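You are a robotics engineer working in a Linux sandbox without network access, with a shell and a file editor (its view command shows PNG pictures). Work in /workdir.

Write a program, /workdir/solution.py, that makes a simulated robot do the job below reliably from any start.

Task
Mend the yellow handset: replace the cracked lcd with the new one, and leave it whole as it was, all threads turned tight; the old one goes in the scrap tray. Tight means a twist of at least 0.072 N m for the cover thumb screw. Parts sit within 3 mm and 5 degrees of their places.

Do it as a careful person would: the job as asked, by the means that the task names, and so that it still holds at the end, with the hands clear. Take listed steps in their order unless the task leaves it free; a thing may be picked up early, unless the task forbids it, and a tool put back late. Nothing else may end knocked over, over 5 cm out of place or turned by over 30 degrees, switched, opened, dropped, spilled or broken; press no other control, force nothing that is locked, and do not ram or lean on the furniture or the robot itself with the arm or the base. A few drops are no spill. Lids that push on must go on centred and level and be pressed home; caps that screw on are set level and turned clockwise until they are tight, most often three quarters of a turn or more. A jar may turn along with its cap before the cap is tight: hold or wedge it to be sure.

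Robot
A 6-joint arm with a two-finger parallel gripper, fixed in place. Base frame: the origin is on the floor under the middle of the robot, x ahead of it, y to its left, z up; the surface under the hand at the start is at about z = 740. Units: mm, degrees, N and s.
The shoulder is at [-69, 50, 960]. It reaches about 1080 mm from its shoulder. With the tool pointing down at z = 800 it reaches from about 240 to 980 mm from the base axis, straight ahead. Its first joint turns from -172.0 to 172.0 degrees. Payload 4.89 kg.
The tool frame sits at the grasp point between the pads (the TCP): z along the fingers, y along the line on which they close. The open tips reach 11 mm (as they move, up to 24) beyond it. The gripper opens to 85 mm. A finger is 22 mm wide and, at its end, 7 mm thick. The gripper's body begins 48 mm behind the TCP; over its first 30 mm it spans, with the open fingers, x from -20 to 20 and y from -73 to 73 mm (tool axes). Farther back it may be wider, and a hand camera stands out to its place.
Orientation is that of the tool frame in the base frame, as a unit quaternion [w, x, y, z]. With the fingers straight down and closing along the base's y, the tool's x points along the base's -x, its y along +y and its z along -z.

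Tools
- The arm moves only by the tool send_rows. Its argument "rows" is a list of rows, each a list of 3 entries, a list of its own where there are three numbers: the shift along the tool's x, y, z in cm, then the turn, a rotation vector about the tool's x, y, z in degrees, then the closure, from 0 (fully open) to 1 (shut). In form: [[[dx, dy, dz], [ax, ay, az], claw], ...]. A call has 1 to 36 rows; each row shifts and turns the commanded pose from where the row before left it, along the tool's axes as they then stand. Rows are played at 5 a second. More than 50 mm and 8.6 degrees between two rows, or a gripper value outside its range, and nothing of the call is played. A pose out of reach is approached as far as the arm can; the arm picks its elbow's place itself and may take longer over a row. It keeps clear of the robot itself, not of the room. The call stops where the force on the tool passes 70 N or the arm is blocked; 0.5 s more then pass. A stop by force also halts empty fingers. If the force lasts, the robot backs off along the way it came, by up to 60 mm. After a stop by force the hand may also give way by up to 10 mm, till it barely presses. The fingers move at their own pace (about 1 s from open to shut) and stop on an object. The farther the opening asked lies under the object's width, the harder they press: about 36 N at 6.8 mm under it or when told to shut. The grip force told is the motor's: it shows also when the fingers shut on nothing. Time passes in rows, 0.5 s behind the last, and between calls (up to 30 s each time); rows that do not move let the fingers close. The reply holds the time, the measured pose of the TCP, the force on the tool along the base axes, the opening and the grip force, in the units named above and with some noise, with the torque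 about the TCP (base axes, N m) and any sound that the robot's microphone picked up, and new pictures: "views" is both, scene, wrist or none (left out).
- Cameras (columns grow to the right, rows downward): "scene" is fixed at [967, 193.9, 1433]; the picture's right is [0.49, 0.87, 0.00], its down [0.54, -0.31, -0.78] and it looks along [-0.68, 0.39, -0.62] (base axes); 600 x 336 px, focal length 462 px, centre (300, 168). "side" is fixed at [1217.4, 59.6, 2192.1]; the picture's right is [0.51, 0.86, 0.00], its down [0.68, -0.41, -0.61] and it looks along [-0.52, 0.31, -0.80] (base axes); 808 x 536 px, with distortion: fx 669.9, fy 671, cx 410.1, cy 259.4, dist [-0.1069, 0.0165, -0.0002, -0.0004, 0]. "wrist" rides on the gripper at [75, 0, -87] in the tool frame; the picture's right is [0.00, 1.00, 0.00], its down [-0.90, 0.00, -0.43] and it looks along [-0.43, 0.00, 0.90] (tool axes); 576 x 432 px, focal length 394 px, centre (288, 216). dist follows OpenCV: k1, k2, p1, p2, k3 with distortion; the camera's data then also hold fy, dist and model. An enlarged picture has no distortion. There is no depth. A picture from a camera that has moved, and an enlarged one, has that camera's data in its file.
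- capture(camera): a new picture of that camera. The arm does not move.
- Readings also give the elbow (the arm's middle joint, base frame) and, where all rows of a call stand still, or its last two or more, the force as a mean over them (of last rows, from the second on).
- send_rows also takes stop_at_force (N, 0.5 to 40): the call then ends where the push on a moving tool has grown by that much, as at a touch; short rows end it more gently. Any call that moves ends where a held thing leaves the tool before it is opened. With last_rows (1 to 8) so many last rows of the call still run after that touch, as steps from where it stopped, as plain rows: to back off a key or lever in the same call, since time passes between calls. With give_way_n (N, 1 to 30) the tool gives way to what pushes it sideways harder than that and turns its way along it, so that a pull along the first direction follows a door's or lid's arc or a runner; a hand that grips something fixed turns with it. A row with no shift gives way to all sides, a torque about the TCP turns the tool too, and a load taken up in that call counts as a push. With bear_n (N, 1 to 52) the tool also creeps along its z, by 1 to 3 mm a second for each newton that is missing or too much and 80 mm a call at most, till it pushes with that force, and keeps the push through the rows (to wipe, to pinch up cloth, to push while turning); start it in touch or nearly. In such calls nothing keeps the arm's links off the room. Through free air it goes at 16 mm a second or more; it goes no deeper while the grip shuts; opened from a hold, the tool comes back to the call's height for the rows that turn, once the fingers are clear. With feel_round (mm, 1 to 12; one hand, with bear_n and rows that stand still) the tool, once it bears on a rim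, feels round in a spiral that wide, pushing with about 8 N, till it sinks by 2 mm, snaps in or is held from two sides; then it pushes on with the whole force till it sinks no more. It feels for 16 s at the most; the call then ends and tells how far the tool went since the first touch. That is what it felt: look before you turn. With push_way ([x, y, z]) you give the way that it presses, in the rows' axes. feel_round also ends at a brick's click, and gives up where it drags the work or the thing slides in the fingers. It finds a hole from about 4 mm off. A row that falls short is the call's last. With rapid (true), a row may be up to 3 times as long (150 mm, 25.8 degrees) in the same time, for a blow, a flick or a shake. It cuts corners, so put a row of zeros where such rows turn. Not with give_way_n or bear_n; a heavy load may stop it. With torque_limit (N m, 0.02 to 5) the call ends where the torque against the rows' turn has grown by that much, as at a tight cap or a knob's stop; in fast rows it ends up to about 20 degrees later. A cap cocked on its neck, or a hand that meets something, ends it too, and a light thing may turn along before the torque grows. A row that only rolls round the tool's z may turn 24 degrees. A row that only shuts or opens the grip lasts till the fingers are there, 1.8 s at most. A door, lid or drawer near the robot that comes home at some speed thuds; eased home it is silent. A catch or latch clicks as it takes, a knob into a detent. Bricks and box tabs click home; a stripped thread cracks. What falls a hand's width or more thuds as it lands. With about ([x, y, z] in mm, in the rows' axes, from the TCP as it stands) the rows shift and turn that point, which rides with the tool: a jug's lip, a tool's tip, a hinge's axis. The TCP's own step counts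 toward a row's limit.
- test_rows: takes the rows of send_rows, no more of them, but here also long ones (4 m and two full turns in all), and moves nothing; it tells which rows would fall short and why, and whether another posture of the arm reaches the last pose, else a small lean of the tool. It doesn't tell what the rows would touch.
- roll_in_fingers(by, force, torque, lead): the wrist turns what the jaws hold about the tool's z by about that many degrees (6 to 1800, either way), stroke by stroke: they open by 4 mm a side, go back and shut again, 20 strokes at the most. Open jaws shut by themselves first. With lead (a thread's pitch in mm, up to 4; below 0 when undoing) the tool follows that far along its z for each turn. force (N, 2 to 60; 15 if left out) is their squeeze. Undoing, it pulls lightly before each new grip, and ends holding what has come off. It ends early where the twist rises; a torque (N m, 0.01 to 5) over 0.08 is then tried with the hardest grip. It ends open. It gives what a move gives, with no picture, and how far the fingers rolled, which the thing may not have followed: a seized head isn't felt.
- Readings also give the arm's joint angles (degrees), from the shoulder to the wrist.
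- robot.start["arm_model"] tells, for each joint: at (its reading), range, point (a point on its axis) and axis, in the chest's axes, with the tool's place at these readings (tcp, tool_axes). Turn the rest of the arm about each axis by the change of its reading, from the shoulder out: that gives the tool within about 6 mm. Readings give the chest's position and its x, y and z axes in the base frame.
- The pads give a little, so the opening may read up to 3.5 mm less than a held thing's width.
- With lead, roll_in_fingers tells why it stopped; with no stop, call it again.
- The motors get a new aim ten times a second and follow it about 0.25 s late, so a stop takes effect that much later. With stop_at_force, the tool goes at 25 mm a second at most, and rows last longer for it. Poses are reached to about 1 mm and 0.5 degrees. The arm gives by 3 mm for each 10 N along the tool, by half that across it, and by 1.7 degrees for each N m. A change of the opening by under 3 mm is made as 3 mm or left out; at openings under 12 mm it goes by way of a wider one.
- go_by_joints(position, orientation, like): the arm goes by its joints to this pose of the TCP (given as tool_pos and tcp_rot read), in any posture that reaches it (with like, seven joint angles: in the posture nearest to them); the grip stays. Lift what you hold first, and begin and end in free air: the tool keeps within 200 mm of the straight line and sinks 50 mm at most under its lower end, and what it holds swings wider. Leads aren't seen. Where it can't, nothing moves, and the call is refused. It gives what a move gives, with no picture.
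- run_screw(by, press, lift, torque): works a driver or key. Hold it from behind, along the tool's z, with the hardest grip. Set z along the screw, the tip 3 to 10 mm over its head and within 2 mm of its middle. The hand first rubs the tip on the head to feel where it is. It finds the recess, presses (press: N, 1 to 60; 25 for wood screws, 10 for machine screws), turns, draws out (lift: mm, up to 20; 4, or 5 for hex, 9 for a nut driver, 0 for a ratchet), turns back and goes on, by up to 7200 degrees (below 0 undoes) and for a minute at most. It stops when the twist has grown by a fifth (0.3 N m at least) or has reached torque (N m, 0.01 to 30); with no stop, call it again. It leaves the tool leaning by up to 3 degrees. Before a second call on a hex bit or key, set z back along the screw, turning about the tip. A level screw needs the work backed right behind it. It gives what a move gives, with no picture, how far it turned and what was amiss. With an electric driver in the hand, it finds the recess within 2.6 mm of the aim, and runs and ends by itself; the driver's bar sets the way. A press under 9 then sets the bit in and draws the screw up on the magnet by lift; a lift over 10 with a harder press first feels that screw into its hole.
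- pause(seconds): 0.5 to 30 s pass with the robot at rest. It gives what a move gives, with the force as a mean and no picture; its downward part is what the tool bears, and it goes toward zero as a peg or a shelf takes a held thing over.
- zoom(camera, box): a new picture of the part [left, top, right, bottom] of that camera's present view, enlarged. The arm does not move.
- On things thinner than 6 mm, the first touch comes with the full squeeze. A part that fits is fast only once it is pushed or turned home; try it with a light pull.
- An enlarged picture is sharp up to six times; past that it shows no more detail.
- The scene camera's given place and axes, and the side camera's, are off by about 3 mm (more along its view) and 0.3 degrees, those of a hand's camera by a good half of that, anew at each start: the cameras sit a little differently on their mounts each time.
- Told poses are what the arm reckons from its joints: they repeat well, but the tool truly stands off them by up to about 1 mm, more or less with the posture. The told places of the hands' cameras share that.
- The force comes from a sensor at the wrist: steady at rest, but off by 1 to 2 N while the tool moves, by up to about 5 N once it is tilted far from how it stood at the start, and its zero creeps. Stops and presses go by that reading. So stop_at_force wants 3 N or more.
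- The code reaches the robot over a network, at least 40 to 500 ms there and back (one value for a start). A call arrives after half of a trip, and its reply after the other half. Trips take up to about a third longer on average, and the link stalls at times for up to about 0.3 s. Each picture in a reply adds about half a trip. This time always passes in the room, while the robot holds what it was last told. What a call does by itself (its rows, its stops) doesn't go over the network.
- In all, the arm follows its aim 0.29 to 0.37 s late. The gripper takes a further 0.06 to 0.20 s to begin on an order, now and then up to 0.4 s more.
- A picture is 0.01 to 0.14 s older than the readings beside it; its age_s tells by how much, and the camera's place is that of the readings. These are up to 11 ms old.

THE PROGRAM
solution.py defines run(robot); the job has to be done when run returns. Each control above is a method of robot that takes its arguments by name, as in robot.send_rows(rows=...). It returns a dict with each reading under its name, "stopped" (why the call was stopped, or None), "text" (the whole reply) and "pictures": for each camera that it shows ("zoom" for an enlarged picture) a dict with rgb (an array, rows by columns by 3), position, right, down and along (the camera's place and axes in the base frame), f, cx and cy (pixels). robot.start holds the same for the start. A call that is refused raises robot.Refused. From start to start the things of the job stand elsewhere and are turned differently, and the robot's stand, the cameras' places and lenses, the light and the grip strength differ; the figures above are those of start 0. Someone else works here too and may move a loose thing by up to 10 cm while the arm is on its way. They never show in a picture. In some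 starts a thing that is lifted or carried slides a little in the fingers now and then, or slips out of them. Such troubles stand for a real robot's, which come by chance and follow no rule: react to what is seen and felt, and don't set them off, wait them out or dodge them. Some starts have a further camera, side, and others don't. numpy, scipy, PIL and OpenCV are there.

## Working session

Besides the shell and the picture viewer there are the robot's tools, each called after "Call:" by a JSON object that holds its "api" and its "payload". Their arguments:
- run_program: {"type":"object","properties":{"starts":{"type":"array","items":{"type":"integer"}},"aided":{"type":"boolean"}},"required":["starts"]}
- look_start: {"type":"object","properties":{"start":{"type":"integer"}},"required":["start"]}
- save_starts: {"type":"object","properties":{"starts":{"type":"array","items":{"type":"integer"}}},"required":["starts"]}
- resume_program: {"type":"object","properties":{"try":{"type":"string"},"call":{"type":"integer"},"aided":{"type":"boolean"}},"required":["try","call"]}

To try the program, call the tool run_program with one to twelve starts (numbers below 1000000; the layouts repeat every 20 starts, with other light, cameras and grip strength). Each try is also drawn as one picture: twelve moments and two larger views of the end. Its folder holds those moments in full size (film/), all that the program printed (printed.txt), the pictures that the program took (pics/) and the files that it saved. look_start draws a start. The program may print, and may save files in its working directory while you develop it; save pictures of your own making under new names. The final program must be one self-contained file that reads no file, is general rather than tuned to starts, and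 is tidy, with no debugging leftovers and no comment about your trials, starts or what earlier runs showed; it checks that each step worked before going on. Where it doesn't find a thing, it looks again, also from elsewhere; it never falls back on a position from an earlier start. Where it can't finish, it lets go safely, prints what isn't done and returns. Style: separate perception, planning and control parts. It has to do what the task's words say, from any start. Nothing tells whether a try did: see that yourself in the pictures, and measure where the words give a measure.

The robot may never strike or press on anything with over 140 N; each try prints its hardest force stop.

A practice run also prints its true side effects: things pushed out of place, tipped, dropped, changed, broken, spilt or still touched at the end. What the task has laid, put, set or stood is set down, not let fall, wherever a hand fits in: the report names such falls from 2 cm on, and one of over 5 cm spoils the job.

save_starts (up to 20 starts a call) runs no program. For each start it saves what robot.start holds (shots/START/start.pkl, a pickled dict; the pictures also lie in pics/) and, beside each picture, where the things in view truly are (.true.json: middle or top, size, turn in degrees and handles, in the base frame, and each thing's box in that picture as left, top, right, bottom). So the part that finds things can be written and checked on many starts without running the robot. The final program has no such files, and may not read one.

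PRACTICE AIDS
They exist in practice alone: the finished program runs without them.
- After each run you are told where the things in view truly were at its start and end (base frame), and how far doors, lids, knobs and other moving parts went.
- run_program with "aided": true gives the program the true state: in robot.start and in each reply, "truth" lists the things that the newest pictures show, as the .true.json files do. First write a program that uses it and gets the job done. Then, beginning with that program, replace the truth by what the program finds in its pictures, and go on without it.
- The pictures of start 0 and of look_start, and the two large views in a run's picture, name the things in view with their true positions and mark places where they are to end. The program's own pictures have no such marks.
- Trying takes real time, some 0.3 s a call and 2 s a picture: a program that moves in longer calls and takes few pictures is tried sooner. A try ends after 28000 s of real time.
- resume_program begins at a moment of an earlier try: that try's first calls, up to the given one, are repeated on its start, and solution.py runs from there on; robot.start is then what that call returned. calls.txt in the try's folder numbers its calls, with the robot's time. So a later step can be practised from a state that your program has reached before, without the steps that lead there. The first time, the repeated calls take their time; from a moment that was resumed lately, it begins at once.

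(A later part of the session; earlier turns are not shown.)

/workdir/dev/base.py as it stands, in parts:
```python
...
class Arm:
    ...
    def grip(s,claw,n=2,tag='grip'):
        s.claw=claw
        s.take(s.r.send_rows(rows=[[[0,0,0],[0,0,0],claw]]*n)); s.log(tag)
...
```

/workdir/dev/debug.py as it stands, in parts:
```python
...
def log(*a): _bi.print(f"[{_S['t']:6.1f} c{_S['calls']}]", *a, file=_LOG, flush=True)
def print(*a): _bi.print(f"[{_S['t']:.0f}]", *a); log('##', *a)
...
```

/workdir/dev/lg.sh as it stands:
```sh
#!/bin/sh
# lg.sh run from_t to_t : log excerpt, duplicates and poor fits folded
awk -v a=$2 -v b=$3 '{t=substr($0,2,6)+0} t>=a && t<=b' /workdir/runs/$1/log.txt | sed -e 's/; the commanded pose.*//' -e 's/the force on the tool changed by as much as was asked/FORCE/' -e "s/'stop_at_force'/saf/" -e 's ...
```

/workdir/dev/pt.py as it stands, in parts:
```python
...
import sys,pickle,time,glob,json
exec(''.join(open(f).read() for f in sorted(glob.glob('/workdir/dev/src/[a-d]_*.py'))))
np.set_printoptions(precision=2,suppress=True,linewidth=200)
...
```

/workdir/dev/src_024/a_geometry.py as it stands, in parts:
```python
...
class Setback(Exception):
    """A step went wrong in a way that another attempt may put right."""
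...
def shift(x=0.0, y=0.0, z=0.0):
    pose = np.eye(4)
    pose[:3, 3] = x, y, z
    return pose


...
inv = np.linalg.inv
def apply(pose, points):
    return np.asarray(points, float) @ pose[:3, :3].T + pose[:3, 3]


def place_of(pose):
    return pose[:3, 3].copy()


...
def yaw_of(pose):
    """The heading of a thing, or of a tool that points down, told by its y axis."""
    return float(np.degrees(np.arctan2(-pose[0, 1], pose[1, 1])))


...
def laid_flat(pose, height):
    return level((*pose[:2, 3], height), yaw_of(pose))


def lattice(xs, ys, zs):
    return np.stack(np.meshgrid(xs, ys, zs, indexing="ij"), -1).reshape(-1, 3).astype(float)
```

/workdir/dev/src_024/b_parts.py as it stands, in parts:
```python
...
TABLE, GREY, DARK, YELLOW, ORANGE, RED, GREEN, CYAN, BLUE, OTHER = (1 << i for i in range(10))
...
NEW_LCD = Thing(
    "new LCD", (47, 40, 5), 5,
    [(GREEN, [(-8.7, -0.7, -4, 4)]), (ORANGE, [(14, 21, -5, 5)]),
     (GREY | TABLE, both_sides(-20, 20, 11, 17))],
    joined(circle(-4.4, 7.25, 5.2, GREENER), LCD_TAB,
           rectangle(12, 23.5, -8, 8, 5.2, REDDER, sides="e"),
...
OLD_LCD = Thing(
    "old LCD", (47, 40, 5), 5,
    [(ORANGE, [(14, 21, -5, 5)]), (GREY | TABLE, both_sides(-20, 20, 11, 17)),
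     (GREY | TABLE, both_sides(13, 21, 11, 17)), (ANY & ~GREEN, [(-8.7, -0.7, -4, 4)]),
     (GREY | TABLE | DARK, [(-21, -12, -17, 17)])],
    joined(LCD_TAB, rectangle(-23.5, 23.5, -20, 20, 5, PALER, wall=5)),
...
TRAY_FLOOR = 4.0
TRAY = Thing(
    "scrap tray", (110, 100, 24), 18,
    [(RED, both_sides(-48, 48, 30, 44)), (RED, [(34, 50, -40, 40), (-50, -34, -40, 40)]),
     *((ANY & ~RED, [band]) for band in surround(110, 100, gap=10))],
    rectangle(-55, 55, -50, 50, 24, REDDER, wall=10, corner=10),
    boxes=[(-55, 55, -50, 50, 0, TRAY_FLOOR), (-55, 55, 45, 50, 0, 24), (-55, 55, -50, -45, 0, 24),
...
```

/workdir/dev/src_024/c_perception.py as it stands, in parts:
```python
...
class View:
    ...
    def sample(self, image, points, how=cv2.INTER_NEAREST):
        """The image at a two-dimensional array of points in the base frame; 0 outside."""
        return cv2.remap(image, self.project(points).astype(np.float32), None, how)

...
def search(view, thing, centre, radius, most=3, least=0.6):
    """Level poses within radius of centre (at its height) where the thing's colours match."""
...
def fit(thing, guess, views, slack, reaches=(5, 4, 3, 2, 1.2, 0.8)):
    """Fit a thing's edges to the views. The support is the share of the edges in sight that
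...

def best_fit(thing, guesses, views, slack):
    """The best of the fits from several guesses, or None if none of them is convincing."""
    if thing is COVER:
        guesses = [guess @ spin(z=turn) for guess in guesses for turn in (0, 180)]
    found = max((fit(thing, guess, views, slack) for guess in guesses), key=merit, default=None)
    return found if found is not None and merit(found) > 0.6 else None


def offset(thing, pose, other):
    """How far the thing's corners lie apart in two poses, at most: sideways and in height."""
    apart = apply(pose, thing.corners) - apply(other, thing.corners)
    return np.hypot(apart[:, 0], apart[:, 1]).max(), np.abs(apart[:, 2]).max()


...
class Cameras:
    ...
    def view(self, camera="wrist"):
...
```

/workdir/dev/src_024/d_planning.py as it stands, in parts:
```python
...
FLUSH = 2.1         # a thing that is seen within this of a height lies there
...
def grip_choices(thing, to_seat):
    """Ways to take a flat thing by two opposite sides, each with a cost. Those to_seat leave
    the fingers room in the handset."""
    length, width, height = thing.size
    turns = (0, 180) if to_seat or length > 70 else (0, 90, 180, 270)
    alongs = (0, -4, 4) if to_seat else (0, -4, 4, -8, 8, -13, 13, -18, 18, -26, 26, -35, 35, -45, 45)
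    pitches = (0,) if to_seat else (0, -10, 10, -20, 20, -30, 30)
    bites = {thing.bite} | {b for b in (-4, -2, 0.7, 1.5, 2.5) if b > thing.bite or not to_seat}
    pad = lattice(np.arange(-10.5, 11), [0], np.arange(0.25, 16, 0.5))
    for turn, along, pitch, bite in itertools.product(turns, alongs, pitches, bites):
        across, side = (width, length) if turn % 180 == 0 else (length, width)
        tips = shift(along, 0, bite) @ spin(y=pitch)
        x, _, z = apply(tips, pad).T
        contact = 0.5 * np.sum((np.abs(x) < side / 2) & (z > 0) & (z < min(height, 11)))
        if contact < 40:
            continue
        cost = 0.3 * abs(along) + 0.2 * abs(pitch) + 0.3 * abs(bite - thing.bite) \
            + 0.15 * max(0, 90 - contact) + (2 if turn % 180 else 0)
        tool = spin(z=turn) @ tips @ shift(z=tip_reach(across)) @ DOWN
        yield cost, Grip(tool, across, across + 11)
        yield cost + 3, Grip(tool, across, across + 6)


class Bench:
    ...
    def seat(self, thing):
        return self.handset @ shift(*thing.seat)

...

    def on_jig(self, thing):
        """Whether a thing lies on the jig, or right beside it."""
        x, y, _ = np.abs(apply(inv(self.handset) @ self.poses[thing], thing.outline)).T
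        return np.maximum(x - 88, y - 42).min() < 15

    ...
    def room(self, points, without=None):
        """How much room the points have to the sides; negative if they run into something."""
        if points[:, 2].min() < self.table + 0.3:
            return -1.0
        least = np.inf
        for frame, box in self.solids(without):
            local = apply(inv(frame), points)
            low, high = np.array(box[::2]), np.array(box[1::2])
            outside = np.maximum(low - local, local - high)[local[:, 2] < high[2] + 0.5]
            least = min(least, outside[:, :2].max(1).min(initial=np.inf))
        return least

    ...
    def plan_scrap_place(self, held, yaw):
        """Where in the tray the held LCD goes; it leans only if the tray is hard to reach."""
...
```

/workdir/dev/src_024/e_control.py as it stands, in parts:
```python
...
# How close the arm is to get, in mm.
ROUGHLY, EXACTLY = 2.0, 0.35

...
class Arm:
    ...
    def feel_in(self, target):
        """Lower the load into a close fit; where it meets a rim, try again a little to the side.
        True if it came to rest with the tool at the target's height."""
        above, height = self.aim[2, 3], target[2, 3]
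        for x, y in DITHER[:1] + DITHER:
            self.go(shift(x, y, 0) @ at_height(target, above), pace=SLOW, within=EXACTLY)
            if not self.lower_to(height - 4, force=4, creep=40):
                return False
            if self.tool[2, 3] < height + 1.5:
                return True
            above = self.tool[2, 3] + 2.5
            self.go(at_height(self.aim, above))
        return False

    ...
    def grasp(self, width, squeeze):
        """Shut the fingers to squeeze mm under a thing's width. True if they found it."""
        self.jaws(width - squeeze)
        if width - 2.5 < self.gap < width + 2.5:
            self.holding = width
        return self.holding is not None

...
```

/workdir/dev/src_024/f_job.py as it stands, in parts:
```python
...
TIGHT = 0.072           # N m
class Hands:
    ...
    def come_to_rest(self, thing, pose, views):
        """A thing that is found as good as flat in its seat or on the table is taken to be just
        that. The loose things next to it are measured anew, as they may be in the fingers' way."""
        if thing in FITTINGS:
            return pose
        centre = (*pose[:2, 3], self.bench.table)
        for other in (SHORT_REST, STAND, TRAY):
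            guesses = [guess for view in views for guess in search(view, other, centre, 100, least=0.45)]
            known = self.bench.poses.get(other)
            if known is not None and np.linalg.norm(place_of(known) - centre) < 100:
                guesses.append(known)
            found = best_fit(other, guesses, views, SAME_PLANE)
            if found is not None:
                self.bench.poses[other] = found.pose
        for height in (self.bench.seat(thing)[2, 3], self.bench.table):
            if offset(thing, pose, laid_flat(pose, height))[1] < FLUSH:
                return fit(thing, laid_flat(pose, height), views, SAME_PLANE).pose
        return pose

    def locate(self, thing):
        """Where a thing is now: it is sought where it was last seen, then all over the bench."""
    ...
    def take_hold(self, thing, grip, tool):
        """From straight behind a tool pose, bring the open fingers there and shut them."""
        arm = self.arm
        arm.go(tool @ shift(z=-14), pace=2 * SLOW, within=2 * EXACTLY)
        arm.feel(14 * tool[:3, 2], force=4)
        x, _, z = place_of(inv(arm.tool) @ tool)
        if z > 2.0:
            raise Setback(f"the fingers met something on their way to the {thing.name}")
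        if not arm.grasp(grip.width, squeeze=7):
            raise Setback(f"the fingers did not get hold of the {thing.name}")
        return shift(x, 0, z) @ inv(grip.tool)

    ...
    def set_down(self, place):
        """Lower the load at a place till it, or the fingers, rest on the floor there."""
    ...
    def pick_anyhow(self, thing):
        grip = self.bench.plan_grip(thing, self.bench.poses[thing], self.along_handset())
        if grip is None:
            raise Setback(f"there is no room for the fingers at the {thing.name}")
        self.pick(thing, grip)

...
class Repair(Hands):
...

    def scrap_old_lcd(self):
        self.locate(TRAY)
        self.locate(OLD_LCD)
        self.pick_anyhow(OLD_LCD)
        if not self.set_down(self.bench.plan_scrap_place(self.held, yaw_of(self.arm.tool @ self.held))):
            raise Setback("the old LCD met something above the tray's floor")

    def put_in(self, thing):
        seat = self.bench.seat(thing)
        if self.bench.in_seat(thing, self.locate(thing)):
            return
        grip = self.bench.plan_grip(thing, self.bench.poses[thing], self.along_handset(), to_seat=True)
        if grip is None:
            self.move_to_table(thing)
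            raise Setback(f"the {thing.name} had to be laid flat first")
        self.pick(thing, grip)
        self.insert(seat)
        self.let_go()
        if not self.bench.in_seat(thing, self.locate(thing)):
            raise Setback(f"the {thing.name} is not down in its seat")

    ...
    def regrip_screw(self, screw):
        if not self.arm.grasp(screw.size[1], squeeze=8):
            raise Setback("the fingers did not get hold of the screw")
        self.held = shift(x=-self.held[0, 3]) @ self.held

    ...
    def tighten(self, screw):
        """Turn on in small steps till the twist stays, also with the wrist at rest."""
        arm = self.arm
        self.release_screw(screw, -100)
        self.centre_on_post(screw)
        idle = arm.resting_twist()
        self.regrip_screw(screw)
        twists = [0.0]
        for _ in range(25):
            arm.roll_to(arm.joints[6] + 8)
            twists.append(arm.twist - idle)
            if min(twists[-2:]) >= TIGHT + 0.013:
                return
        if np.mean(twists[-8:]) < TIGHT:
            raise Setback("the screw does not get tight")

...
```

```bash
cd /workdir; cat > dev/ed.py <<'EOF'
def sub(path, old, new, count=1):
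    path='/workdir/dev/src/'+path if '/' not in path else path
    s=open(path).read(); assert old in s, (path, old[:70]); open(path,'w').write(s.replace(old,new) if count==0 else s.replace(old,new,count))
def cut(path, start, end, new):
    path='/workdir/dev/src/'+path if '/' not in path else path
    s=open(path).read(); i=s.index(start); j=s.index(end,i) if end else len(s); open(path,'w').write(s[:i]+new+s[j:])
A,B,C,D,E,F='a_geometry.py b_parts.py c_perception.py d_planning.py e_control.py f_job.py'.split()
EOF
python - <<'EOF'
exec(open('/workdir/dev/ed.py').read())
sub(E,"ROUGHLY, EXACTLY = 2.0, 0.35","ROUGHLY, CLOSELY = 2.0, 1.0")
sub(E,"within=EXACTLY","within=CLOSELY",0)
sub(F,"within=2 * EXACTLY","within=CLOSELY"); sub(F,"within=EXACTLY","within=CLOSELY",0)
sub(D,"(-4, -2, 0.7, 1.5, 2.5)","(-4, -2, 0, 0.7, 1.5, 2.5)")
sub(D,"points[:, 2].min() < self.table + 0.3","points[:, 2].min() < self.table - 0.2")
sub(D,"if b > thing.bite or not to_seat}","if b > thing.bite or not to_seat}")
sub(F,"""        x, _, z = place_of(inv(arm.tool) @ tool)
        if z > 2.0:
""","""        if place_of(inv(arm.tool) @ tool)[2] > 2.0:
""")
sub(F,"""        return shift(x, 0, z) @ inv(grip.tool)""","""        x, _, z = place_of(inv(arm.tool) @ tool)
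        return shift(x, 0, z) @ inv(grip.tool)""")
sub(F,"""        for height in (self.bench.seat(thing)[2, 3], self.bench.table):
            if offset(thing, pose, laid_flat(pose, height))[1] < FLUSH:
""","""        for height, within in ((self.bench.seat(thing)[2, 3], FLUSH), (self.bench.table, 2 * FLUSH)):
            if offset(thing, pose, laid_flat(pose, height))[1] < within:
""")
sub(F,"self.arm.grasp(screw.size[1], squeeze=8)","self.arm.grasp(screw.size[1], squeeze=screw.size[1])")
sub(F,"""        twists = [0.0]
""","""        twists = [0.0, 0.0]
""")
sub(F,"if min(twists[-2:]) >= TIGHT + 0.013:","if min(twists[-3:]) >= TIGHT and np.mean(twists[-3:]) >= 1.35 * TIGHT:")
cut(F,"    def scrap_old_lcd","    def put_in(",'''    def scrap_old_lcd(self):
        self.locate(TRAY)
        if self.bench.in_tray(self.locate(OLD_LCD)):
            return
        self.pick_anyhow(OLD_LCD)
        if not self.set_down(self.bench.plan_scrap_place(self.held, yaw_of(self.arm.tool @ self.held))):
            raise Setback("the old LCD met something above the tray's floor")
        if not self.bench.in_tray(self.locate(OLD_LCD)):
            raise Setback("the old LCD is not in the tray")

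''')
sub(D,'''    def on_jig(self''','''    def in_tray(self, pose):
        corners = apply(inv(self.poses[TRAY]) @ pose, OLD_LCD.corners)
        return np.all(np.abs(corners[:, :2]) < np.array(TRAY.size[:2]) / 2) and corners[:, 2].min() < TRAY_FLOOR + 5

    def on_jig(self''')
sub(C,'''def best_fit(''','''def has_sticker(pose, views):
    """Whether an LCD bears the green sticker that only the new one has."""
    spot = apply(pose, lattice(np.linspace(-8, -1, 4), np.linspace(-3.5, 3.5, 4), [NEW_LCD.face]))
    return max(np.mean(view.sample(view.colours, spot[None]) == GREEN) for view in views) > 0.3


def best_fit(''')
sub(C,'''    found = max((fit(thing, guess, views, slack) for guess in guesses), key=merit, default=None)
''','''    fits = [fit(thing, guess, views, slack) for guess in guesses]
    if thing in (OLD_LCD, NEW_LCD):
        fits = [found for found in fits if has_sticker(found.pose, views) == (thing is NEW_LCD)]
    found = max(fits, key=merit, default=None)
''')
EOF
sh dev/build.sh dev/debug.py
```

```text
1704 solution.py
```

Call:
{"api": "run_program", "payload": {"starts": [1,2,3,4,5,6,7,8,9,10,11,12], "aided": true}}

```text
start 1: the program ran to its end; ended at 890 s after 436 calls; force stops 0; side effects: none; picture: runs/025_start1/film.png
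truly, at the start (base frame, mm): new lcd middle [761.0, 580.0, 742.0], turned 8.0 degrees; handset chassis middle [440.0, 555.0, 768.0], turned 0.0 degrees; handset back cover middle [440.0, 555.0, 778.0], turned 0.0 degrees; handset front cover middle [440.0, 555.0, 770.0], turned 0.0 degrees; cover thumb screw middle [384.0, 555.0, 784.0], turned 0.0 degrees; cover thumb screw middle [493.0, 555.0, 784.0], turned 0.0 degrees; scrap top [640.0, 670.0, 744.0], turned 0.0 degrees
truly, at the end (base frame, mm): new lcd middle [462.0, 555.0, 764.0], turned 0.0 degrees; handset chassis middle [440.0, 555.0, 768.0], turned 0.0 degrees; handset back cover middle [440.0, 554.0, 778.0], turned 0.0 degrees; handset front cover middle [440.0, 555.0, 770.0], turned 0.0 degrees; cover thumb screw middle [384.0, 555.0, 784.0], turned 41.0 degrees; cover thumb screw middle [493.0, 555.0, 784.0], turned 80.0 degrees; cracked lcd middle [639.0, 670.0, 746.0], turned 0.0 degrees; scrap top [640.0, 670.0, 744.0], turned 0.0 degrees; screw stand middle [440.0, 670.0, 746.0], turned 0.0 degrees; parts rest middle [630.0, 540.0, 746.0], turned 0.0 degrees; scrap tray middle [640.0, 670.0, 752.0], turned 0.0 degrees; parts rest middle [240.0, 645.0, 746.0], turned 0.0 degrees; leaflet middle [440.0, 914.0, 873.0], turned 0.0 degrees
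[885] The handset is mended.

start 2: the program ran to its end; ended at 903 s after 417 calls; force stops 0; side effects: none; picture: runs/025_start2/film.png
truly, at the start (base frame, mm): new lcd middle [582.0, 467.0, 754.0], turned 37.0 degrees; handset chassis middle [440.0, 555.0, 768.0], turned 0.0 degrees; handset back cover middle [440.0, 555.0, 778.0], turned 0.0 degrees; handset front cover middle [440.0, 555.0, 770.0], turned 0.0 degrees; cover thumb screw middle [384.0, 555.0, 784.0], turned 0.0 degrees; cover thumb screw middle [493.0, 555.0, 784.0], turned 0.0 degrees; scrap top [640.0, 670.0, 744.0], turned 0.0 degrees; parts rest middle [561.0, 439.0, 746.0], turned 0.0 degrees
truly, at the end (base frame, mm): new lcd middle [463.0, 555.0, 764.0], turned 0.0 degrees; handset chassis middle [440.0, 555.0, 768.0], turned 0.0 degrees; handset back cover middle [440.0, 555.0, 778.0], turned 0.0 degrees; handset front cover middle [440.0, 555.0, 770.0], turned 0.0 degrees; cover thumb screw middle [384.0, 555.0, 784.0], turned 41.0 degrees; cover thumb screw middle [493.0, 555.0, 784.0], turned 89.0 degrees; cracked lcd middle [640.0, 670.0, 746.0], turned 0.0 degrees; scrap top [640.0, 670.0, 744.0], turned 0.0 degrees; screw stand middle [440.0, 670.0, 746.0], turned 0.0 degrees; parts rest middle [560.0, 438.0, 746.0], turned 1.0 degrees; scrap tray middle [640.0, 670.0, 752.0], turned 0.0 degrees; parts rest middle [240.0, 645.0, 746.0], turned 0.0 degrees; leaflet middle [569.0, 877.0, 873.0], turned -5.0 degrees
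[898] The handset is mended.

start 3: the program ran to its end; ended at 934 s after 417 calls; force stops 0; side effects: none; picture: runs/025_start3/film.png
truly, at the start (base frame, mm): new lcd middle [23.0, 630.0, 742.0], turned -123.0 degrees; handset chassis middle [103.0, 753.0, 768.0], turned -45.0 degrees; handset back cover middle [103.0, 753.0, 778.0], turned -45.0 degrees; handset front cover middle [103.0, 753.0, 770.0], turned -45.0 degrees; cover thumb screw middle [63.0, 793.0, 784.0], turned -45.0 degrees; cover thumb screw middle [140.0, 716.0, 784.0], turned -45.0 degrees; scrap top [325.0, 693.0, 744.0], turned -45.0 degrees
truly, at the end (base frame, mm): new lcd middle [118.0, 737.0, 764.0], turned -45.0 degrees; handset chassis middle [102.0, 753.0, 768.0], turned -45.0 degrees; handset back cover middle [102.0, 753.0, 778.0], turned -45.0 degrees; handset front cover middle [103.0, 753.0, 770.0], turned -45.0 degrees; cover thumb screw middle [63.0, 793.0, 784.0], turned -1.0 degrees; cover thumb screw middle [140.0, 716.0, 784.0], turned -5.0 degrees; cracked lcd middle [326.0, 692.0, 746.0], turned -45.0 degrees; scrap top [325.0, 693.0, 744.0], turned -45.0 degrees; screw stand middle [184.0, 834.0, 746.0], turned -45.0 degrees; parts rest middle [226.0, 608.0, 746.0], turned -45.0 degrees; scrap tray middle [325.0, 693.0, 752.0], turned -45.0 degrees; leaflet middle [417.0, 876.0, 873.0], turned -37.0 degrees; parts rest middle [25.0, 958.0, 746.0], turned -45.0 degrees
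[929] The handset is mended.

start 4: the program ran to its end; ended at 1162 s after 576 calls; force stops 0; side effects: none; picture: runs/025_start4/film.png
truly, at the start (base frame, mm): new lcd middle [419.0, 397.0, 742.0], turned -50.0 degrees; handset chassis middle [340.0, 505.0, 768.0], turned 0.0 degrees; handset back cover middle [340.0, 505.0, 778.0], turned 0.0 degrees; handset front cover middle [340.0, 505.0, 770.0], turned 0.0 degrees; cover thumb screw middle [284.0, 505.0, 784.0], turned 0.0 degrees; cover thumb screw middle [393.0, 505.0, 784.0], turned 0.0 degrees; scrap top [540.0, 620.0, 744.0], turned 0.0 degrees; parts rest middle [140.0, 595.0, 746.0], turned 0.0 degrees; screw stand middle [340.0, 620.0, 746.0], turned 0.0 degrees; parts rest middle [530.0, 490.0, 746.0], turned 0.0 degrees; scrap tray middle [540.0, 620.0, 752.0], turned 0.0 degrees
truly, at the end (base frame, mm): new lcd middle [363.0, 505.0, 764.0], turned 0.0 degrees; handset chassis middle [340.0, 505.0, 768.0], turned 0.0 degrees; handset back cover middle [340.0, 504.0, 778.0], turned 0.0 degrees; handset front cover middle [340.0, 505.0, 770.0], turned 0.0 degrees; cover thumb screw middle [284.0, 505.0, 784.0], turned 62.0 degrees; cover thumb screw middle [393.0, 505.0, 784.0], turned 49.0 degrees; cracked lcd middle [539.0, 620.0, 746.0], turned 0.0 degrees; scrap top [540.0, 620.0, 744.0], turned 0.0 degrees; screw stand middle [340.0, 620.0, 746.0], turned 0.0 degrees; parts rest middle [530.0, 490.0, 746.0], turned 0.0 degrees; scrap tray middle [540.0, 620.0, 752.0], turned 0.0 degrees; parts rest middle [140.0, 595.0, 746.0], turned 0.0 degrees; leaflet middle [356.0, 862.0, 873.0], turned -1.0 degrees
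[674] While fitting the new LCD: the new LCD does not go into its place.
[757] While fitting the main board: it slipped out of the fingers.
[1157] The handset is mended.

start 5: the program ran to its end; ended at 990 s after 453 calls; force stops 0; side effects: none; picture: runs/025_start5/film.png
truly, at the start (base frame, mm): new lcd middle [592.0, 512.0, 744.0], turned -97.0 degrees; handset chassis middle [440.0, 505.0, 768.0], turned 0.0 degrees; handset back cover middle [440.0, 505.0, 778.0], turned 0.0 degrees; handset front cover middle [440.0, 505.0, 770.0], turned 0.0 degrees; cover thumb screw middle [384.0, 505.0, 784.0], turned 0.0 degrees; cover thumb screw middle [493.0, 505.0, 784.0], turned 0.0 degrees; scrap top [640.0, 620.0, 744.0], turned 0.0 degrees; screw stand middle [440.0, 620.0, 746.0], turned 0.0 degrees; parts rest middle [636.0, 495.0, 746.0], turned -8.0 degrees; parts rest middle [240.0, 595.0, 746.0], turned 0.0 degrees
truly, at the end (base frame, mm): new lcd middle [462.0, 505.0, 764.0], turned 0.0 degrees; handset chassis middle [440.0, 505.0, 768.0], turned 0.0 degrees; handset back cover middle [440.0, 504.0, 778.0], turned 0.0 degrees; handset front cover middle [440.0, 505.0, 770.0], turned 0.0 degrees; cover thumb screw middle [384.0, 505.0, 784.0], turned 71.0 degrees; cover thumb screw middle [493.0, 505.0, 784.0], turned 47.0 degrees; cracked lcd middle [641.0, 620.0, 746.0], turned 0.0 degrees; scrap top [640.0, 620.0, 744.0], turned 0.0 degrees; screw stand middle [440.0, 620.0, 746.0], turned 0.0 degrees; parts rest middle [636.0, 495.0, 746.0], turned -8.0 degrees; scrap tray middle [640.0, 620.0, 752.0], turned 0.0 degrees; leaflet middle [554.0, 820.0, 873.0], turned -4.0 degrees; parts rest middle [240.0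, 595.0, 746.0], turned 0.0 degrees
[498] While fitting the new LCD: the new LCD had to be laid flat first.
[986] The handset is mended.

start 6: the program ran to its end; ended at 998 s after 439 calls; force stops 0; side effects: none; picture: runs/025_start6/film.png
truly, at the start (base frame, mm): new lcd middle [690.0, 469.0, 752.0], turned 7.0 degrees; handset chassis middle [490.0, 555.0, 768.0], turned 0.0 degrees; handset back cover middle [490.0, 555.0, 778.0], turned 0.0 degrees; handset front cover middle [490.0, 555.0, 770.0], turned 0.0 degrees; cover thumb screw middle [434.0, 555.0, 784.0], turned 0.0 degrees; cover thumb screw middle [543.0, 555.0, 784.0], turned 0.0 degrees; scrap top [690.0, 670.0, 744.0], turned 0.0 degrees; parts rest middle [290.0, 645.0, 746.0], turned 0.0 degrees
truly, at the end (base frame, mm): new lcd middle [513.0, 555.0, 764.0], turned 0.0 degrees; handset chassis middle [490.0, 555.0, 768.0], turned 0.0 degrees; handset back cover middle [490.0, 554.0, 778.0], turned 0.0 degrees; handset front cover middle [490.0, 555.0, 770.0], turned 0.0 degrees; cover thumb screw middle [434.0, 555.0, 784.0], turned 83.0 degrees; cover thumb screw middle [543.0, 555.0, 784.0], turned 77.0 degrees; cracked lcd middle [690.0, 660.0, 746.0], turned -90.0 degrees; scrap top [690.0, 670.0, 744.0], turned 0.0 degrees; screw stand middle [490.0, 670.0, 746.0], turned 0.0 degrees; parts rest middle [714.0, 510.0, 746.0], turned -5.0 degrees; scrap tray middle [690.0, 670.0, 752.0], turned 0.0 degrees; parts rest middle [290.0, 645.0, 746.0], turned 0.0 degrees; leaflet middle [577.0, 887.0, 873.0], turned 3.0 degrees
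[511] While fitting the new LCD: the new LCD had to be laid flat first.
[994] The handset is mended.

start 7: the program ran to its end; ended at 847 s after 416 calls; force stops 0; side effects: none; picture: runs/025_start7/film.png
truly, at the start (base frame, mm): new lcd middle [404.0, 494.0, 742.0], turned 77.0 degrees; handset chassis middle [240.0, 605.0, 768.0], turned 0.0 degrees; handset back cover middle [240.0, 605.0, 778.0], turned 0.0 degrees; handset front cover middle [240.0, 605.0, 770.0], turned 0.0 degrees; cover thumb screw middle [184.0, 605.0, 784.0], turned 0.0 degrees; cover thumb screw middle [293.0, 605.0, 784.0], turned 0.0 degrees; scrap top [440.0, 720.0, 744.0], turned 0.0 degrees; parts rest middle [430.0, 590.0, 746.0], turned 0.0 degrees; screw stand middle [240.0, 720.0, 746.0], turned 0.0 degrees; scrap tray middle [440.0, 720.0, 752.0], turned 0.0 degrees
truly, at the end (base frame, mm): new lcd middle [262.0, 605.0, 764.0], turned 0.0 degrees; handset chassis middle [240.0, 605.0, 768.0], turned 0.0 degrees; handset back cover middle [240.0, 604.0, 778.0], turned 0.0 degrees; handset front cover middle [240.0, 605.0, 770.0], turned 0.0 degrees; cover thumb screw middle [184.0, 605.0, 784.0], turned 65.0 degrees; cover thumb screw middle [293.0, 605.0, 784.0], turned 75.0 degrees; cracked lcd middle [439.0, 720.0, 746.0], turned 0.0 degrees; scrap top [440.0, 720.0, 744.0], turned 0.0 degrees; screw stand middle [240.0, 720.0, 746.0], turned 0.0 degrees; parts rest middle [430.0, 590.0, 746.0], turned 0.0 degrees; scrap tray middle [440.0, 720.0, 752.0], turned 0.0 degrees; parts rest middle [40.0, 695.0, 746.0], turned 0.0 degrees; leaflet middle [240.0, 964.0, 873.0], turned 0.0 degrees
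[843] The handset is mended.

start 8: the program ran to its end; ended at 868 s after 436 calls; force stops 0; side effects: none; picture: runs/025_start8/film.png
truly, at the start (base frame, mm): new lcd middle [217.0, 520.0, 742.0], turned 20.0 degrees; handset chassis middle [340.0, 505.0, 768.0], turned 0.0 degrees; handset back cover middle [340.0, 505.0, 778.0], turned 0.0 degrees; handset front cover middle [340.0, 505.0, 770.0], turned 0.0 degrees; cover thumb screw middle [284.0, 505.0, 784.0], turned 0.0 degrees; cover thumb screw middle [393.0, 505.0, 784.0], turned 0.0 degrees; scrap top [540.0, 620.0, 744.0], turned 0.0 degrees; parts rest middle [140.0, 595.0, 746.0], turned 0.0 degrees; screw stand middle [340.0, 620.0, 746.0], turned 0.0 degrees
truly, at the end (base frame, mm): new lcd middle [362.0, 505.0, 764.0], turned 0.0 degrees; handset chassis middle [340.0, 505.0, 768.0], turned 0.0 degrees; handset back cover middle [340.0, 504.0, 778.0], turned 0.0 degrees; handset front cover middle [340.0, 505.0, 770.0], turned 0.0 degrees; cover thumb screw middle [284.0, 505.0, 784.0], turned 68.0 degrees; cover thumb screw middle [393.0, 505.0, 784.0], turned 83.0 degrees; cracked lcd middle [540.0, 620.0, 746.0], turned 0.0 degrees; scrap top [540.0, 620.0, 744.0], turned 0.0 degrees; screw stand middle [340.0, 620.0, 746.0], turned 0.0 degrees; parts rest middle [530.0, 490.0, 746.0], turned 0.0 degrees; scrap tray middle [540.0, 620.0, 752.0], turned 0.0 degrees; leaflet middle [414.0, 820.0, 873.0], turned -5.0 degrees; parts rest middle [140.0, 595.0, 746.0], turned 0.0 degrees
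[864] The handset is mended.

start 9: the program ran to its end; ended at 866 s after 402 calls; force stops 0; side effects: none; picture: runs/025_start9/film.png
truly, at the start (base frame, mm): new lcd middle [605.0, 192.0, 742.0], turned -126.0 degrees; handset chassis middle [605.0, 460.0, 768.0], turned -90.0 degrees; handset back cover middle [605.0, 460.0, 778.0], turned -90.0 degrees; handset front cover middle [605.0, 460.0, 770.0], turned -90.0 degrees; cover thumb screw middle [605.0, 516.0, 784.0], turned -90.0 degrees; cover thumb screw middle [605.0, 407.0, 784.0], turned -90.0 degrees; scrap top [497.0, 454.0, 744.0], turned 79.0 degrees; scrap tray middle [497.0, 454.0, 752.0], turned 79.0 degrees; parts rest middle [590.0, 270.0, 746.0], turned -90.0 degrees; screw stand middle [720.0, 460.0, 746.0], turned -90.0 degrees; parts rest middle [695.0, 660.0, 746.0], turned -90.0 degrees
truly, at the end (base frame, mm): new lcd middle [605.0, 438.0, 764.0], turned -90.0 degrees; handset chassis middle [605.0, 460.0, 768.0], turned -90.0 degrees; handset back cover middle [605.0, 461.0, 778.0], turned -90.0 degrees; handset front cover middle [605.0, 460.0, 770.0], turned -90.0 degrees; cover thumb screw middle [605.0, 516.0, 784.0], turned -36.0 degrees; cover thumb screw middle [605.0, 407.0, 784.0], turned -13.0 degrees; cracked lcd middle [502.0, 449.0, 746.0], turned -101.0 degrees; scrap top [497.0, 454.0, 744.0], turned 79.0 degrees; scrap tray middle [497.0, 454.0, 752.0], turned 79.0 degrees; screw stand middle [720.0, 460.0, 746.0], turned -90.0 degrees; parts rest middle [590.0, 270.0, 746.0], turned -90.0 degrees; leaflet middle [916.0, 372.0, 873.0], turned -102.0 degrees; parts rest middle [695.0, 660.0, 746.0], turned -90.0 degrees
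[862] The handset is mended.

start 10: the program ran to its end; ended at 950 s after 441 calls; force stops 0; side effects: none; picture: runs/025_start10/film.png
truly, at the start (base frame, mm): new lcd middle [552.0, 556.0, 744.0], turned -152.0 degrees; handset chassis middle [390.0, 555.0, 768.0], turned 0.0 degrees; handset back cover middle [390.0, 555.0, 778.0], turned 0.0 degrees; handset front cover middle [390.0, 555.0, 770.0], turned 0.0 degrees; cover thumb screw middle [334.0, 555.0, 784.0], turned 0.0 degrees; cover thumb screw middle [443.0, 555.0, 784.0], turned 0.0 degrees; scrap top [590.0, 670.0, 744.0], turned 0.0 degrees
truly, at the end (base frame, mm): new lcd middle [413.0, 555.0, 764.0], turned 0.0 degrees; handset chassis middle [390.0, 555.0, 768.0], turned 0.0 degrees; handset back cover middle [390.0, 554.0, 778.0], turned 0.0 degrees; handset front cover middle [390.0, 555.0, 770.0], turned 0.0 degrees; cover thumb screw middle [334.0, 555.0, 784.0], turned 41.0 degrees; cover thumb screw middle [443.0, 555.0, 784.0], turned 25.0 degrees; cracked lcd middle [590.0, 669.0, 746.0], turned 0.0 degrees; scrap top [590.0, 670.0, 744.0], turned 0.0 degrees; screw stand middle [390.0, 670.0, 746.0], turned 0.0 degrees; parts rest middle [601.0, 522.0, 746.0], turned -5.0 degrees; scrap tray middle [590.0, 670.0, 752.0], turned 0.0 degrees; leaflet middle [489.0, 854.0, 873.0], turned -5.0 degrees; parts rest middle [190.0, 645.0, 746.0], turned 0.0 degrees
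[497] While fitting the new LCD: the new LCD had to be laid flat first.
[945] The handset is mended.

start 11: the program ran to its end; ended at 979 s after 501 calls; force stops 0; side effects: none; picture: runs/025_start11/film.png
truly, at the start (base frame, mm): new lcd middle [708.0, 478.0, 752.0], turned 166.0 degrees; handset chassis middle [490.0, 505.0, 768.0], turned 0.0 degrees; handset back cover middle [490.0, 505.0, 778.0], turned 0.0 degrees; handset front cover middle [490.0, 505.0, 770.0], turned 0.0 degrees; cover thumb screw middle [434.0, 505.0, 784.0], turned 0.0 degrees; cover thumb screw middle [543.0, 505.0, 784.0], turned 0.0 degrees; scrap top [690.0, 620.0, 744.0], turned 0.0 degrees; parts rest middle [290.0, 595.0, 746.0], turned 0.0 degrees
truly, at the end (base frame, mm): new lcd middle [512.0, 505.0, 764.0], turned 0.0 degrees; handset chassis middle [490.0, 505.0, 768.0], turned 0.0 degrees; handset back cover middle [489.0, 504.0, 778.0], turned 0.0 degrees; handset front cover middle [490.0, 505.0, 770.0], turned 0.0 degrees; cover thumb screw middle [434.0, 505.0, 784.0], turned 20.0 degrees; cover thumb screw middle [543.0, 505.0, 784.0], turned 84.0 degrees; cracked lcd middle [689.0, 620.0, 746.0], turned 0.0 degrees; scrap top [690.0, 620.0, 744.0], turned 0.0 degrees; screw stand middle [490.0, 620.0, 746.0], turned 0.0 degrees; parts rest middle [690.0, 437.0, 746.0], turned -21.0 degrees; scrap tray middle [690.0, 620.0, 752.0], turned 0.0 degrees; parts rest middle [290.0, 595.0, 746.0], turned 0.0 degrees; leaflet middle [510.0, 852.0, 873.0], turned 0.0 degrees
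[462] While fitting the new LCD: the new LCD had to be laid flat first.
[641] While fitting the back cover: the back cover is no longer where it was.
[974] The handset is mended.

start 12: the program ran to its end; ended at 991 s after 431 calls; force stops 0; side effects: none; picture: runs/025_start12/film.png
truly, at the start (base frame, mm): new lcd middle [460.0, 430.0, 742.0], turned -38.0 degrees; handset chassis middle [440.0, 555.0, 768.0], turned 0.0 degrees; handset back cover middle [440.0, 555.0, 778.0], turned 0.0 degrees; handset front cover middle [440.0, 555.0, 770.0], turned 0.0 degrees; cover thumb screw middle [384.0, 555.0, 784.0], turned 0.0 degrees; cover thumb screw middle [493.0, 555.0, 784.0], turned 0.0 degrees; scrap top [640.0, 670.0, 744.0], turned 0.0 degrees; parts rest middle [630.0, 540.0, 746.0], turned 0.0 degrees; screw stand middle [440.0, 670.0, 746.0], turned 0.0 degrees
truly, at the end (base frame, mm): new lcd middle [463.0, 555.0, 764.0], turned 0.0 degrees; handset chassis middle [440.0, 555.0, 768.0], turned 0.0 degrees; handset back cover middle [440.0, 555.0, 778.0], turned 0.0 degrees; handset front cover middle [440.0, 555.0, 770.0], turned 0.0 degrees; cover thumb screw middle [384.0, 555.0, 784.0], turned 28.0 degrees; cover thumb screw middle [493.0, 555.0, 784.0], turned 93.0 degrees; cracked lcd middle [640.0, 670.0, 746.0], turned 0.0 degrees; scrap top [640.0, 670.0, 744.0], turned 0.0 degrees; screw stand middle [440.0, 670.0, 746.0], turned 0.0 degrees; parts rest middle [630.0, 540.0, 746.0], turned 0.0 degrees; scrap tray middle [640.0, 670.0, 752.0], turned 0.0 degrees; parts rest middle [240.0, 645.0, 746.0], turned 0.0 degrees; leaflet middle [446.0, 913.0, 873.0], turned -1.0 degrees
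[986] The handset is mended.
```

```bash
cd /workdir; cp -r dev/src dev/src_025; for i in 1 2 3 4 5 6 7 8 9 10 11 12; do r=025_start$i; python - $r <<'EOF'
import sys,re
L=open(f'/workdir/runs/{sys.argv[1]}/log.txt').read().split('\n')
for k,l in enumerate(L):
    if '> tighten' in l:
        j=k
        while '> run_down' not in L[j]: j-=1
        strokes=sum('torque_limit' in x for x in L[j:k]); stop=[x for x in L[j:k] if 'torque_limit' in x][-1]
        e=k
        while '> let_go' not in L[e]: e+=1
        rows=[(float(re.search(r'Tz=(\S+)',x)[1]),float(re.search(r'ff=(\S+)',x)[1])) for x in L[k:e] if 'ff=' in x]
        rows=[r for r in rows if r[1]>5]
        print(sys.argv[1][4:],strokes,re.search(r'j6=(\S+)',stop)[1],len(rows)-1,' '.join(f'{int(round(100*t))}' for t,f in rows[1:]),'ff',rows[0][1],rows[-1][1])
EOF
done
```

```text
start1 7 5.8 13 5 5 6 5 8 7 7 7 7 5 8 8 15 ff 31.0 31.2
start1 7 38.0 6 6 8 8 9 9 14 ff 30.2 30.5
start2 7 35.1 8 4 5 8 3 5 8 9 14 ff 35.9 36.2
start2 7 28.0 6 2 4 6 7 5 12 ff 36.2 35.4
start3 7 15.6 12 4 5 4 5 6 3 0 4 4 11 8 16 ff 36.0 36.1
start3 7 46.2 7 5 8 7 9 10 12 14 ff 36.1 35.5
start4 7 36.7 9 5 6 2 6 6 -4 8 11 9 ff 41.9 41.8
start4 7 38.3 6 4 5 7 8 9 12 ff 41.8 41.9
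start5 7 35.7 9 6 8 9 7 8 6 10 10 16 ff 41.2 41.3
start5 7 49.9 5 6 7 8 13 11 ff 40.7 40.9
start6 7 46.8 6 7 9 -2 10 12 7 ff 37.9 37.7
start6 7 10.9 10 5 7 5 8 8 10 10 10 11 15 ff 37.9 37.3
start7 7 29.7 10 6 5 8 3 7 9 5 13 11 13 ff 35.5 35.7
start7 7 40.0 6 6 6 7 9 13 11 ff 35.8 36.2
start8 7 31.8 10 2 5 5 6 6 5 6 7 7 10 ff 28.6 28.3
start8 7 50.9 4 4 8 7 11 ff 28.4 28.8
start9 7 55.7 11 1 9 11 1 6 11 10 6 18 17 15 ff 38.8 39.3
start9 7 50.0 5 8 6 7 11 13 ff 38.8 38.4
start10 7 42.5 8 6 10 8 6 1 9 9 13 ff 31.9 31.8
start10 7 54.6 3 8 9 12 ff 32.4 31.8
start11 7 38.1 15 11 10 10 8 15 11 3 14 9 14 15 6 16 14 15 ff 36.6 36.2
start11 7 37.1 5 9 8 10 14 13 ff 36.8 36.6
start12 7 31.8 11 6 9 10 9 9 11 10 10 11 13 17 ff 42.7 42.6
start12 8 23.3 7 7 10 11 10 11 11 18 ff 43.0 43.3
```

```bash
cd /workdir; cat runs/016_start0/printed.txt | cut -c1-150 | head -60; tail -32 runs/016_start0/solution.py
```

```text
base [0.02, 0.01, 0.02, 0.01, 0.02] dict_keys(['stopped', 'text', 't', 'tool_pos', 'tcp_rot', 'wrist_force', 'mean force', 'torque', 'finger_gap', 'fi
grip: t=10.8 p=[333.9, 555.3, 809.0] j6=51.1 F=[-0.3, 2.9, 0.4] T=[0.01, -0.07, 0.02] gap=14.8 ff=28.9  
[0.02, 0.0, 0.01]
loosened: t=16.4 p=[334.4, 554.9, 809.1] j6=-38.9 F=[1.2, 0.5, 0.4] T=[-0.07, 0.08, 0.0] gap=14.8 ff=29.3  
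[0.03, 0.02, 0.02]
[(27, 0.05), (33, 0.04), (39, 0.07), (45, 0.05), (51, 0.07), (57, 0.05), (63, 0.07), (69, 0.08), (75, 0.08), (81, 0.07), (87, 0.08), (93, 0.07), (99, 
def run(robot):
    a=Arm(robot); a.quiet=1
    tru=robot.start['truth']
    sc=sorted([t['centre'] for t in tru if 'thumb screw' in t['name']])
    l=[t for t in tru if t['name']=='new lcd'][0]['centre']
    mode={438:0,467:1,397:2}[int(l[1])]
    x,y,_=sc[0]
    a.move([x,y,900],down(0),claw=cl(26)); a.move([x,y,830]); fine(a,[x,y,809])
    def T():
        a.take(robot.pause(seconds=0.5)); return a.rep['torque'][2]
    print('base',[T() for i in range(5)], a.rep.keys())
    jaws(a,5); short(a,'grip'); print([T() for i in range(3)])
    turn(a,-90,per=10); short(a,'loosened'); print([T() for i in range(3)])
    if mode==0:
        turn(a,60,per=10); out=[]
        for i in range(26):
            r=turn(a,6); out.append((round(r['joint angles'][6]),r['torque'][2]))
            if 'crack' in r['text']: print('CRACK',i,r['text'][-150:]); break
        print(out)
    elif mode==1:
        r=turn(a,170,per=3.0*2,torque_limit=0.09); short(a,'tl'); print([T() for i in range(3)])
        out=[]
        for i in range(8):
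            r=turn(a,2); out.append((round(r['joint angles'][6],1),r['torque'][2]))
        print(out)
    else:
        r=a.take(robot.roll_in_fingers(by=360,force=20,torque=0.11,lead=0.7)); print(r['text'][-400:]); a.sync()
        jaws(a,5); out=[]
        for i in range(10):
            r=turn(a,2); out.append((round(r['joint angles'][6],1),r['torque'][2]))
        print(out)
    jaws(a,26); a.move([x,y,900])
```

```bash
cd /workdir; grep -l -i "crack\b\|heard" runs/025_*/log.txt; grep -h -o "heard.*" runs/025_*/log.txt | cut -c1-80 | sort | uniq -c; sh dev/lg.sh 025_start4 440 500 0.75 | cut -c1-150 | head -50
```

```text
[ 442.2 c194] p=[539.4 619.9 793.8] e=[-0.5 0.2 0. ] -0.1 r13 j6=42.2 F=[-0.1, 0.9, 0.6] Tz=0.03 gap=40.0 ff=25.1 
[ 442.2 c194] > check_load
[ 443.2 c195] view v042 wrist
[ 443.2 c195] fit old LCD ['v042'] [540.22 620.2 770.53] y0.29 t0.1,-0.0 sup 0.98 seen 0.45
[ 443.2 c195] fit old LCD ['v042'] [538.92 620.2 771.55] y0.14 t0.1,-1.4 sup 1.00 seen 0.45
[ 443.2 c195] < held [-0.92 0. 23.07] y0.05 t0.0,-0.0
[ 444.4 c196] p=[539.3 619.8 793.6] e=[-0.3 0.1 -0.2] 0.2 r1 j6=42.2 F=[0.0, 0.6, 0.6] Tz=0.02 gap=40.0 ff=25.3 
[ 448.3 c197] p=[539.4 619.7 766.6] e=[-0.1 0. 4.8] 0.2 r18 {saf: 3.5} j6=42.2 F=[0.0, 0.3, 0.4] Tz=0.03 gap=40.0 ff=25.7 stopped in row 16: FORCE
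[ 448.3 c197] > let_go
[ 449.7 c198] p=[539.4 619.7 766.6] e=[-0.1 0. 0. ] 0.2 r1 j6=42.2 F=[0.3, 0.3, -0.1] Tz=0.02 gap=51.1 ff=0.1 
[ 451.1 c199] p=[539.3 619.5 796.5] e=[-0.2 -0.2 -0.1] 0.2 r3 j6=42.2 F=[-0.2, 0.0, -0.3] Tz=0.0 gap=51.1 ff=0.0 
[ 451.1 c199] < set_down True 
[ 451.1 c199] > locate old LCD
[ 452.7 c200] p=[528.7 579.1 853.8] e=[-0.4 -0.5 0.1] -0.1 r4 j6=40.4 F=[0.4, 0.0, -0.1] Tz=0.01 gap=85.1 ff=0.1 
[ 453.7 c201] view v043 wrist
[ 455.4 c202] p=[527.6 659.7 853.8] e=[-1.1 0.1 0.1] 0.1 r4 j6=44.9 F=[-0.1, 0.6, -0.5] Tz=0.01 gap=85.1 ff=0.1 
[ 456.4 c203] view v044 wrist
[ 456.4 c203] fit old LCD ['v043', 'v044'] [539.44 619.41 744.2 ] y0.12 t0.0,-0.4 sup 0.95 seen 0.59
[ 456.4 c203] fit scrap tray ['v043', 'v044'] [540.53 619.41 739.72] y0.10 t-0.0,0.0 sup 1.00 seen 0.67
[ 456.4 c203] < locate [539.44 619.41 744.2 ] y0.12 t0.0,-0.4 truth [539.0, 620.0, 746.0] y0.0 t0
[ 456.4 c203] === STATE c203 step 8
[ 456.4 c203] > put_in new LCD
[ 456.4 c203] > locate new LCD
[ 460.5 c204] p=[380.7 379. 849.9] e=[-0.5 -0.3 0.2] 0.1 r10 j6=83.5 F=[-0.3, 0.4, -0.3] Tz=0.01 gap=85.1 ff=0.0 
[ 461.4 c205] view v045 wrist
[ 463.1 c206] p=[441.1 431.4 849.2] e=[-0.9 0.1 -0.5] 0.0 r4 j6=84.5 F=[0.0, 0.3, -0.1] Tz=0.01 gap=85.1 ff=0.0 
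[ 464.1 c207] view v046 wrist
[ 464.1 c207] fit new LCD ['v045', 'v046'] [418.61 396.93 740.65] y-49.53 t-0.4,0.4 sup 0.91 seen 0.71
[ 464.1 c207] fit new LCD ['v045', 'v046'] [418.97 396.63 739.73] y-49.26 t0.0,0.0 sup 0.87 seen 0.71
[ 464.1 c207] < locate [418.97 396.63 739.73] y-49.26 t0.0,0.0 truth [419.0, 397.0, 742.0] y-50.0 t0
[ 464.1 c207] > plan_grip new LCD [418.97 396.63 739.73] y-49.26 t0.0,0.0 0.05352980079349476
[ 464.1 c207] < plan_grip Grip([ 0. 0. 23.44] y-0.00 t0.0,-0.0 w40 o51) truth [419.0, 397.0, 742.0] y-50.0 t0
[ 464.1 c207] > pick new LCD Grip([ 0. 0. 23.44] y-0.00 t0.0,-0.0 w40 o51)
[ 467.2 c208] p=[419. 396.4 793.1] e=[ 0. -0.2 -0.1] -0.2 r4 j6=82.7 F=[-0.2, 0.2, -0.2] Tz=0.02 gap=51.1 ff=0.1 
[ 467.2 c208] > confirm new LCD
[ 468.2 c209] view v047 wrist
[ 468.2 c209] fit new LCD ['v047'] [419.45 396.83 739.73] y-49.56 t-0.0,-0.0 sup 0.93 seen 0.87
[ 468.2 c209] < confirm [419.45 396.83 739.73] y-49.56 t-0.0,-0.0 truth [419.0, 397.0, 742.0] y-50.0 t0
[ 469.8 c210] p=[419. 396.6 777. ] e=[-0.4 -0.2 -0.2] 0.1 r3 j6=82.7 F=[-0.3, 0.1, 0.5] Tz=0.03 gap=51.1 ff=0.0 
[ 472.4 c211] p=[419. 396.6 763.5] e=[-0.5 -0.2 0.3] 0.2 r9 {saf: 4} j6=82.7 F=[-0.1, 0.1, 0.3] Tz=0.01 gap=51.1 ff=0.1 
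[ 474.6 c212] p=[419.1 396.6 763.7] e=[-0.4 -0.2 0.5] 0.2 r1 j6=82.7 F=[0.0, 0.1, -0.1] Tz=0.02 gap=40.0 ff=25.7 
[ 474.6 c212] > lift_clear
[ 480.2 c213] p=[418.7 397.1 785.3] e=[-0.8 0.3 -0.4] 0.2 r24 {saf: 4.5} j6=82.8 F=[-0.4, 0.4, -0.1] Tz=-0.01 gap=40.0 ff=25.3 
[ 480.2 c213] > check_load
[ 481.2 c214] view v048 wrist
[ 481.2 c214] fit new LCD ['v048'] [419.16 396.98 761.33] y-49.33 t-0.1,-0.0 sup 0.83 seen 0.61
[ 481.2 c214] fit new LCD ['v048'] [419.05 397.1 761.61] y-49.34 t-0.1,-0.8 sup 0.88 seen 0.61
[ 481.2 c214] < held [-0.21 0. 23.69] y-0.10 t0.0,-0.7
[ 481.2 c214] > insert [362.71 504.59 760.72] y0.05 t0.0,0.0
[ 484.1 c215] p=[362.6 504.4 811.5] e=[-0.2 -0.2 0.1] 0.2 r10 j6=45.6 F=[-0.4, 0.2, 0.1] Tz=0.02 gap=40.0 ff=25.0 
```

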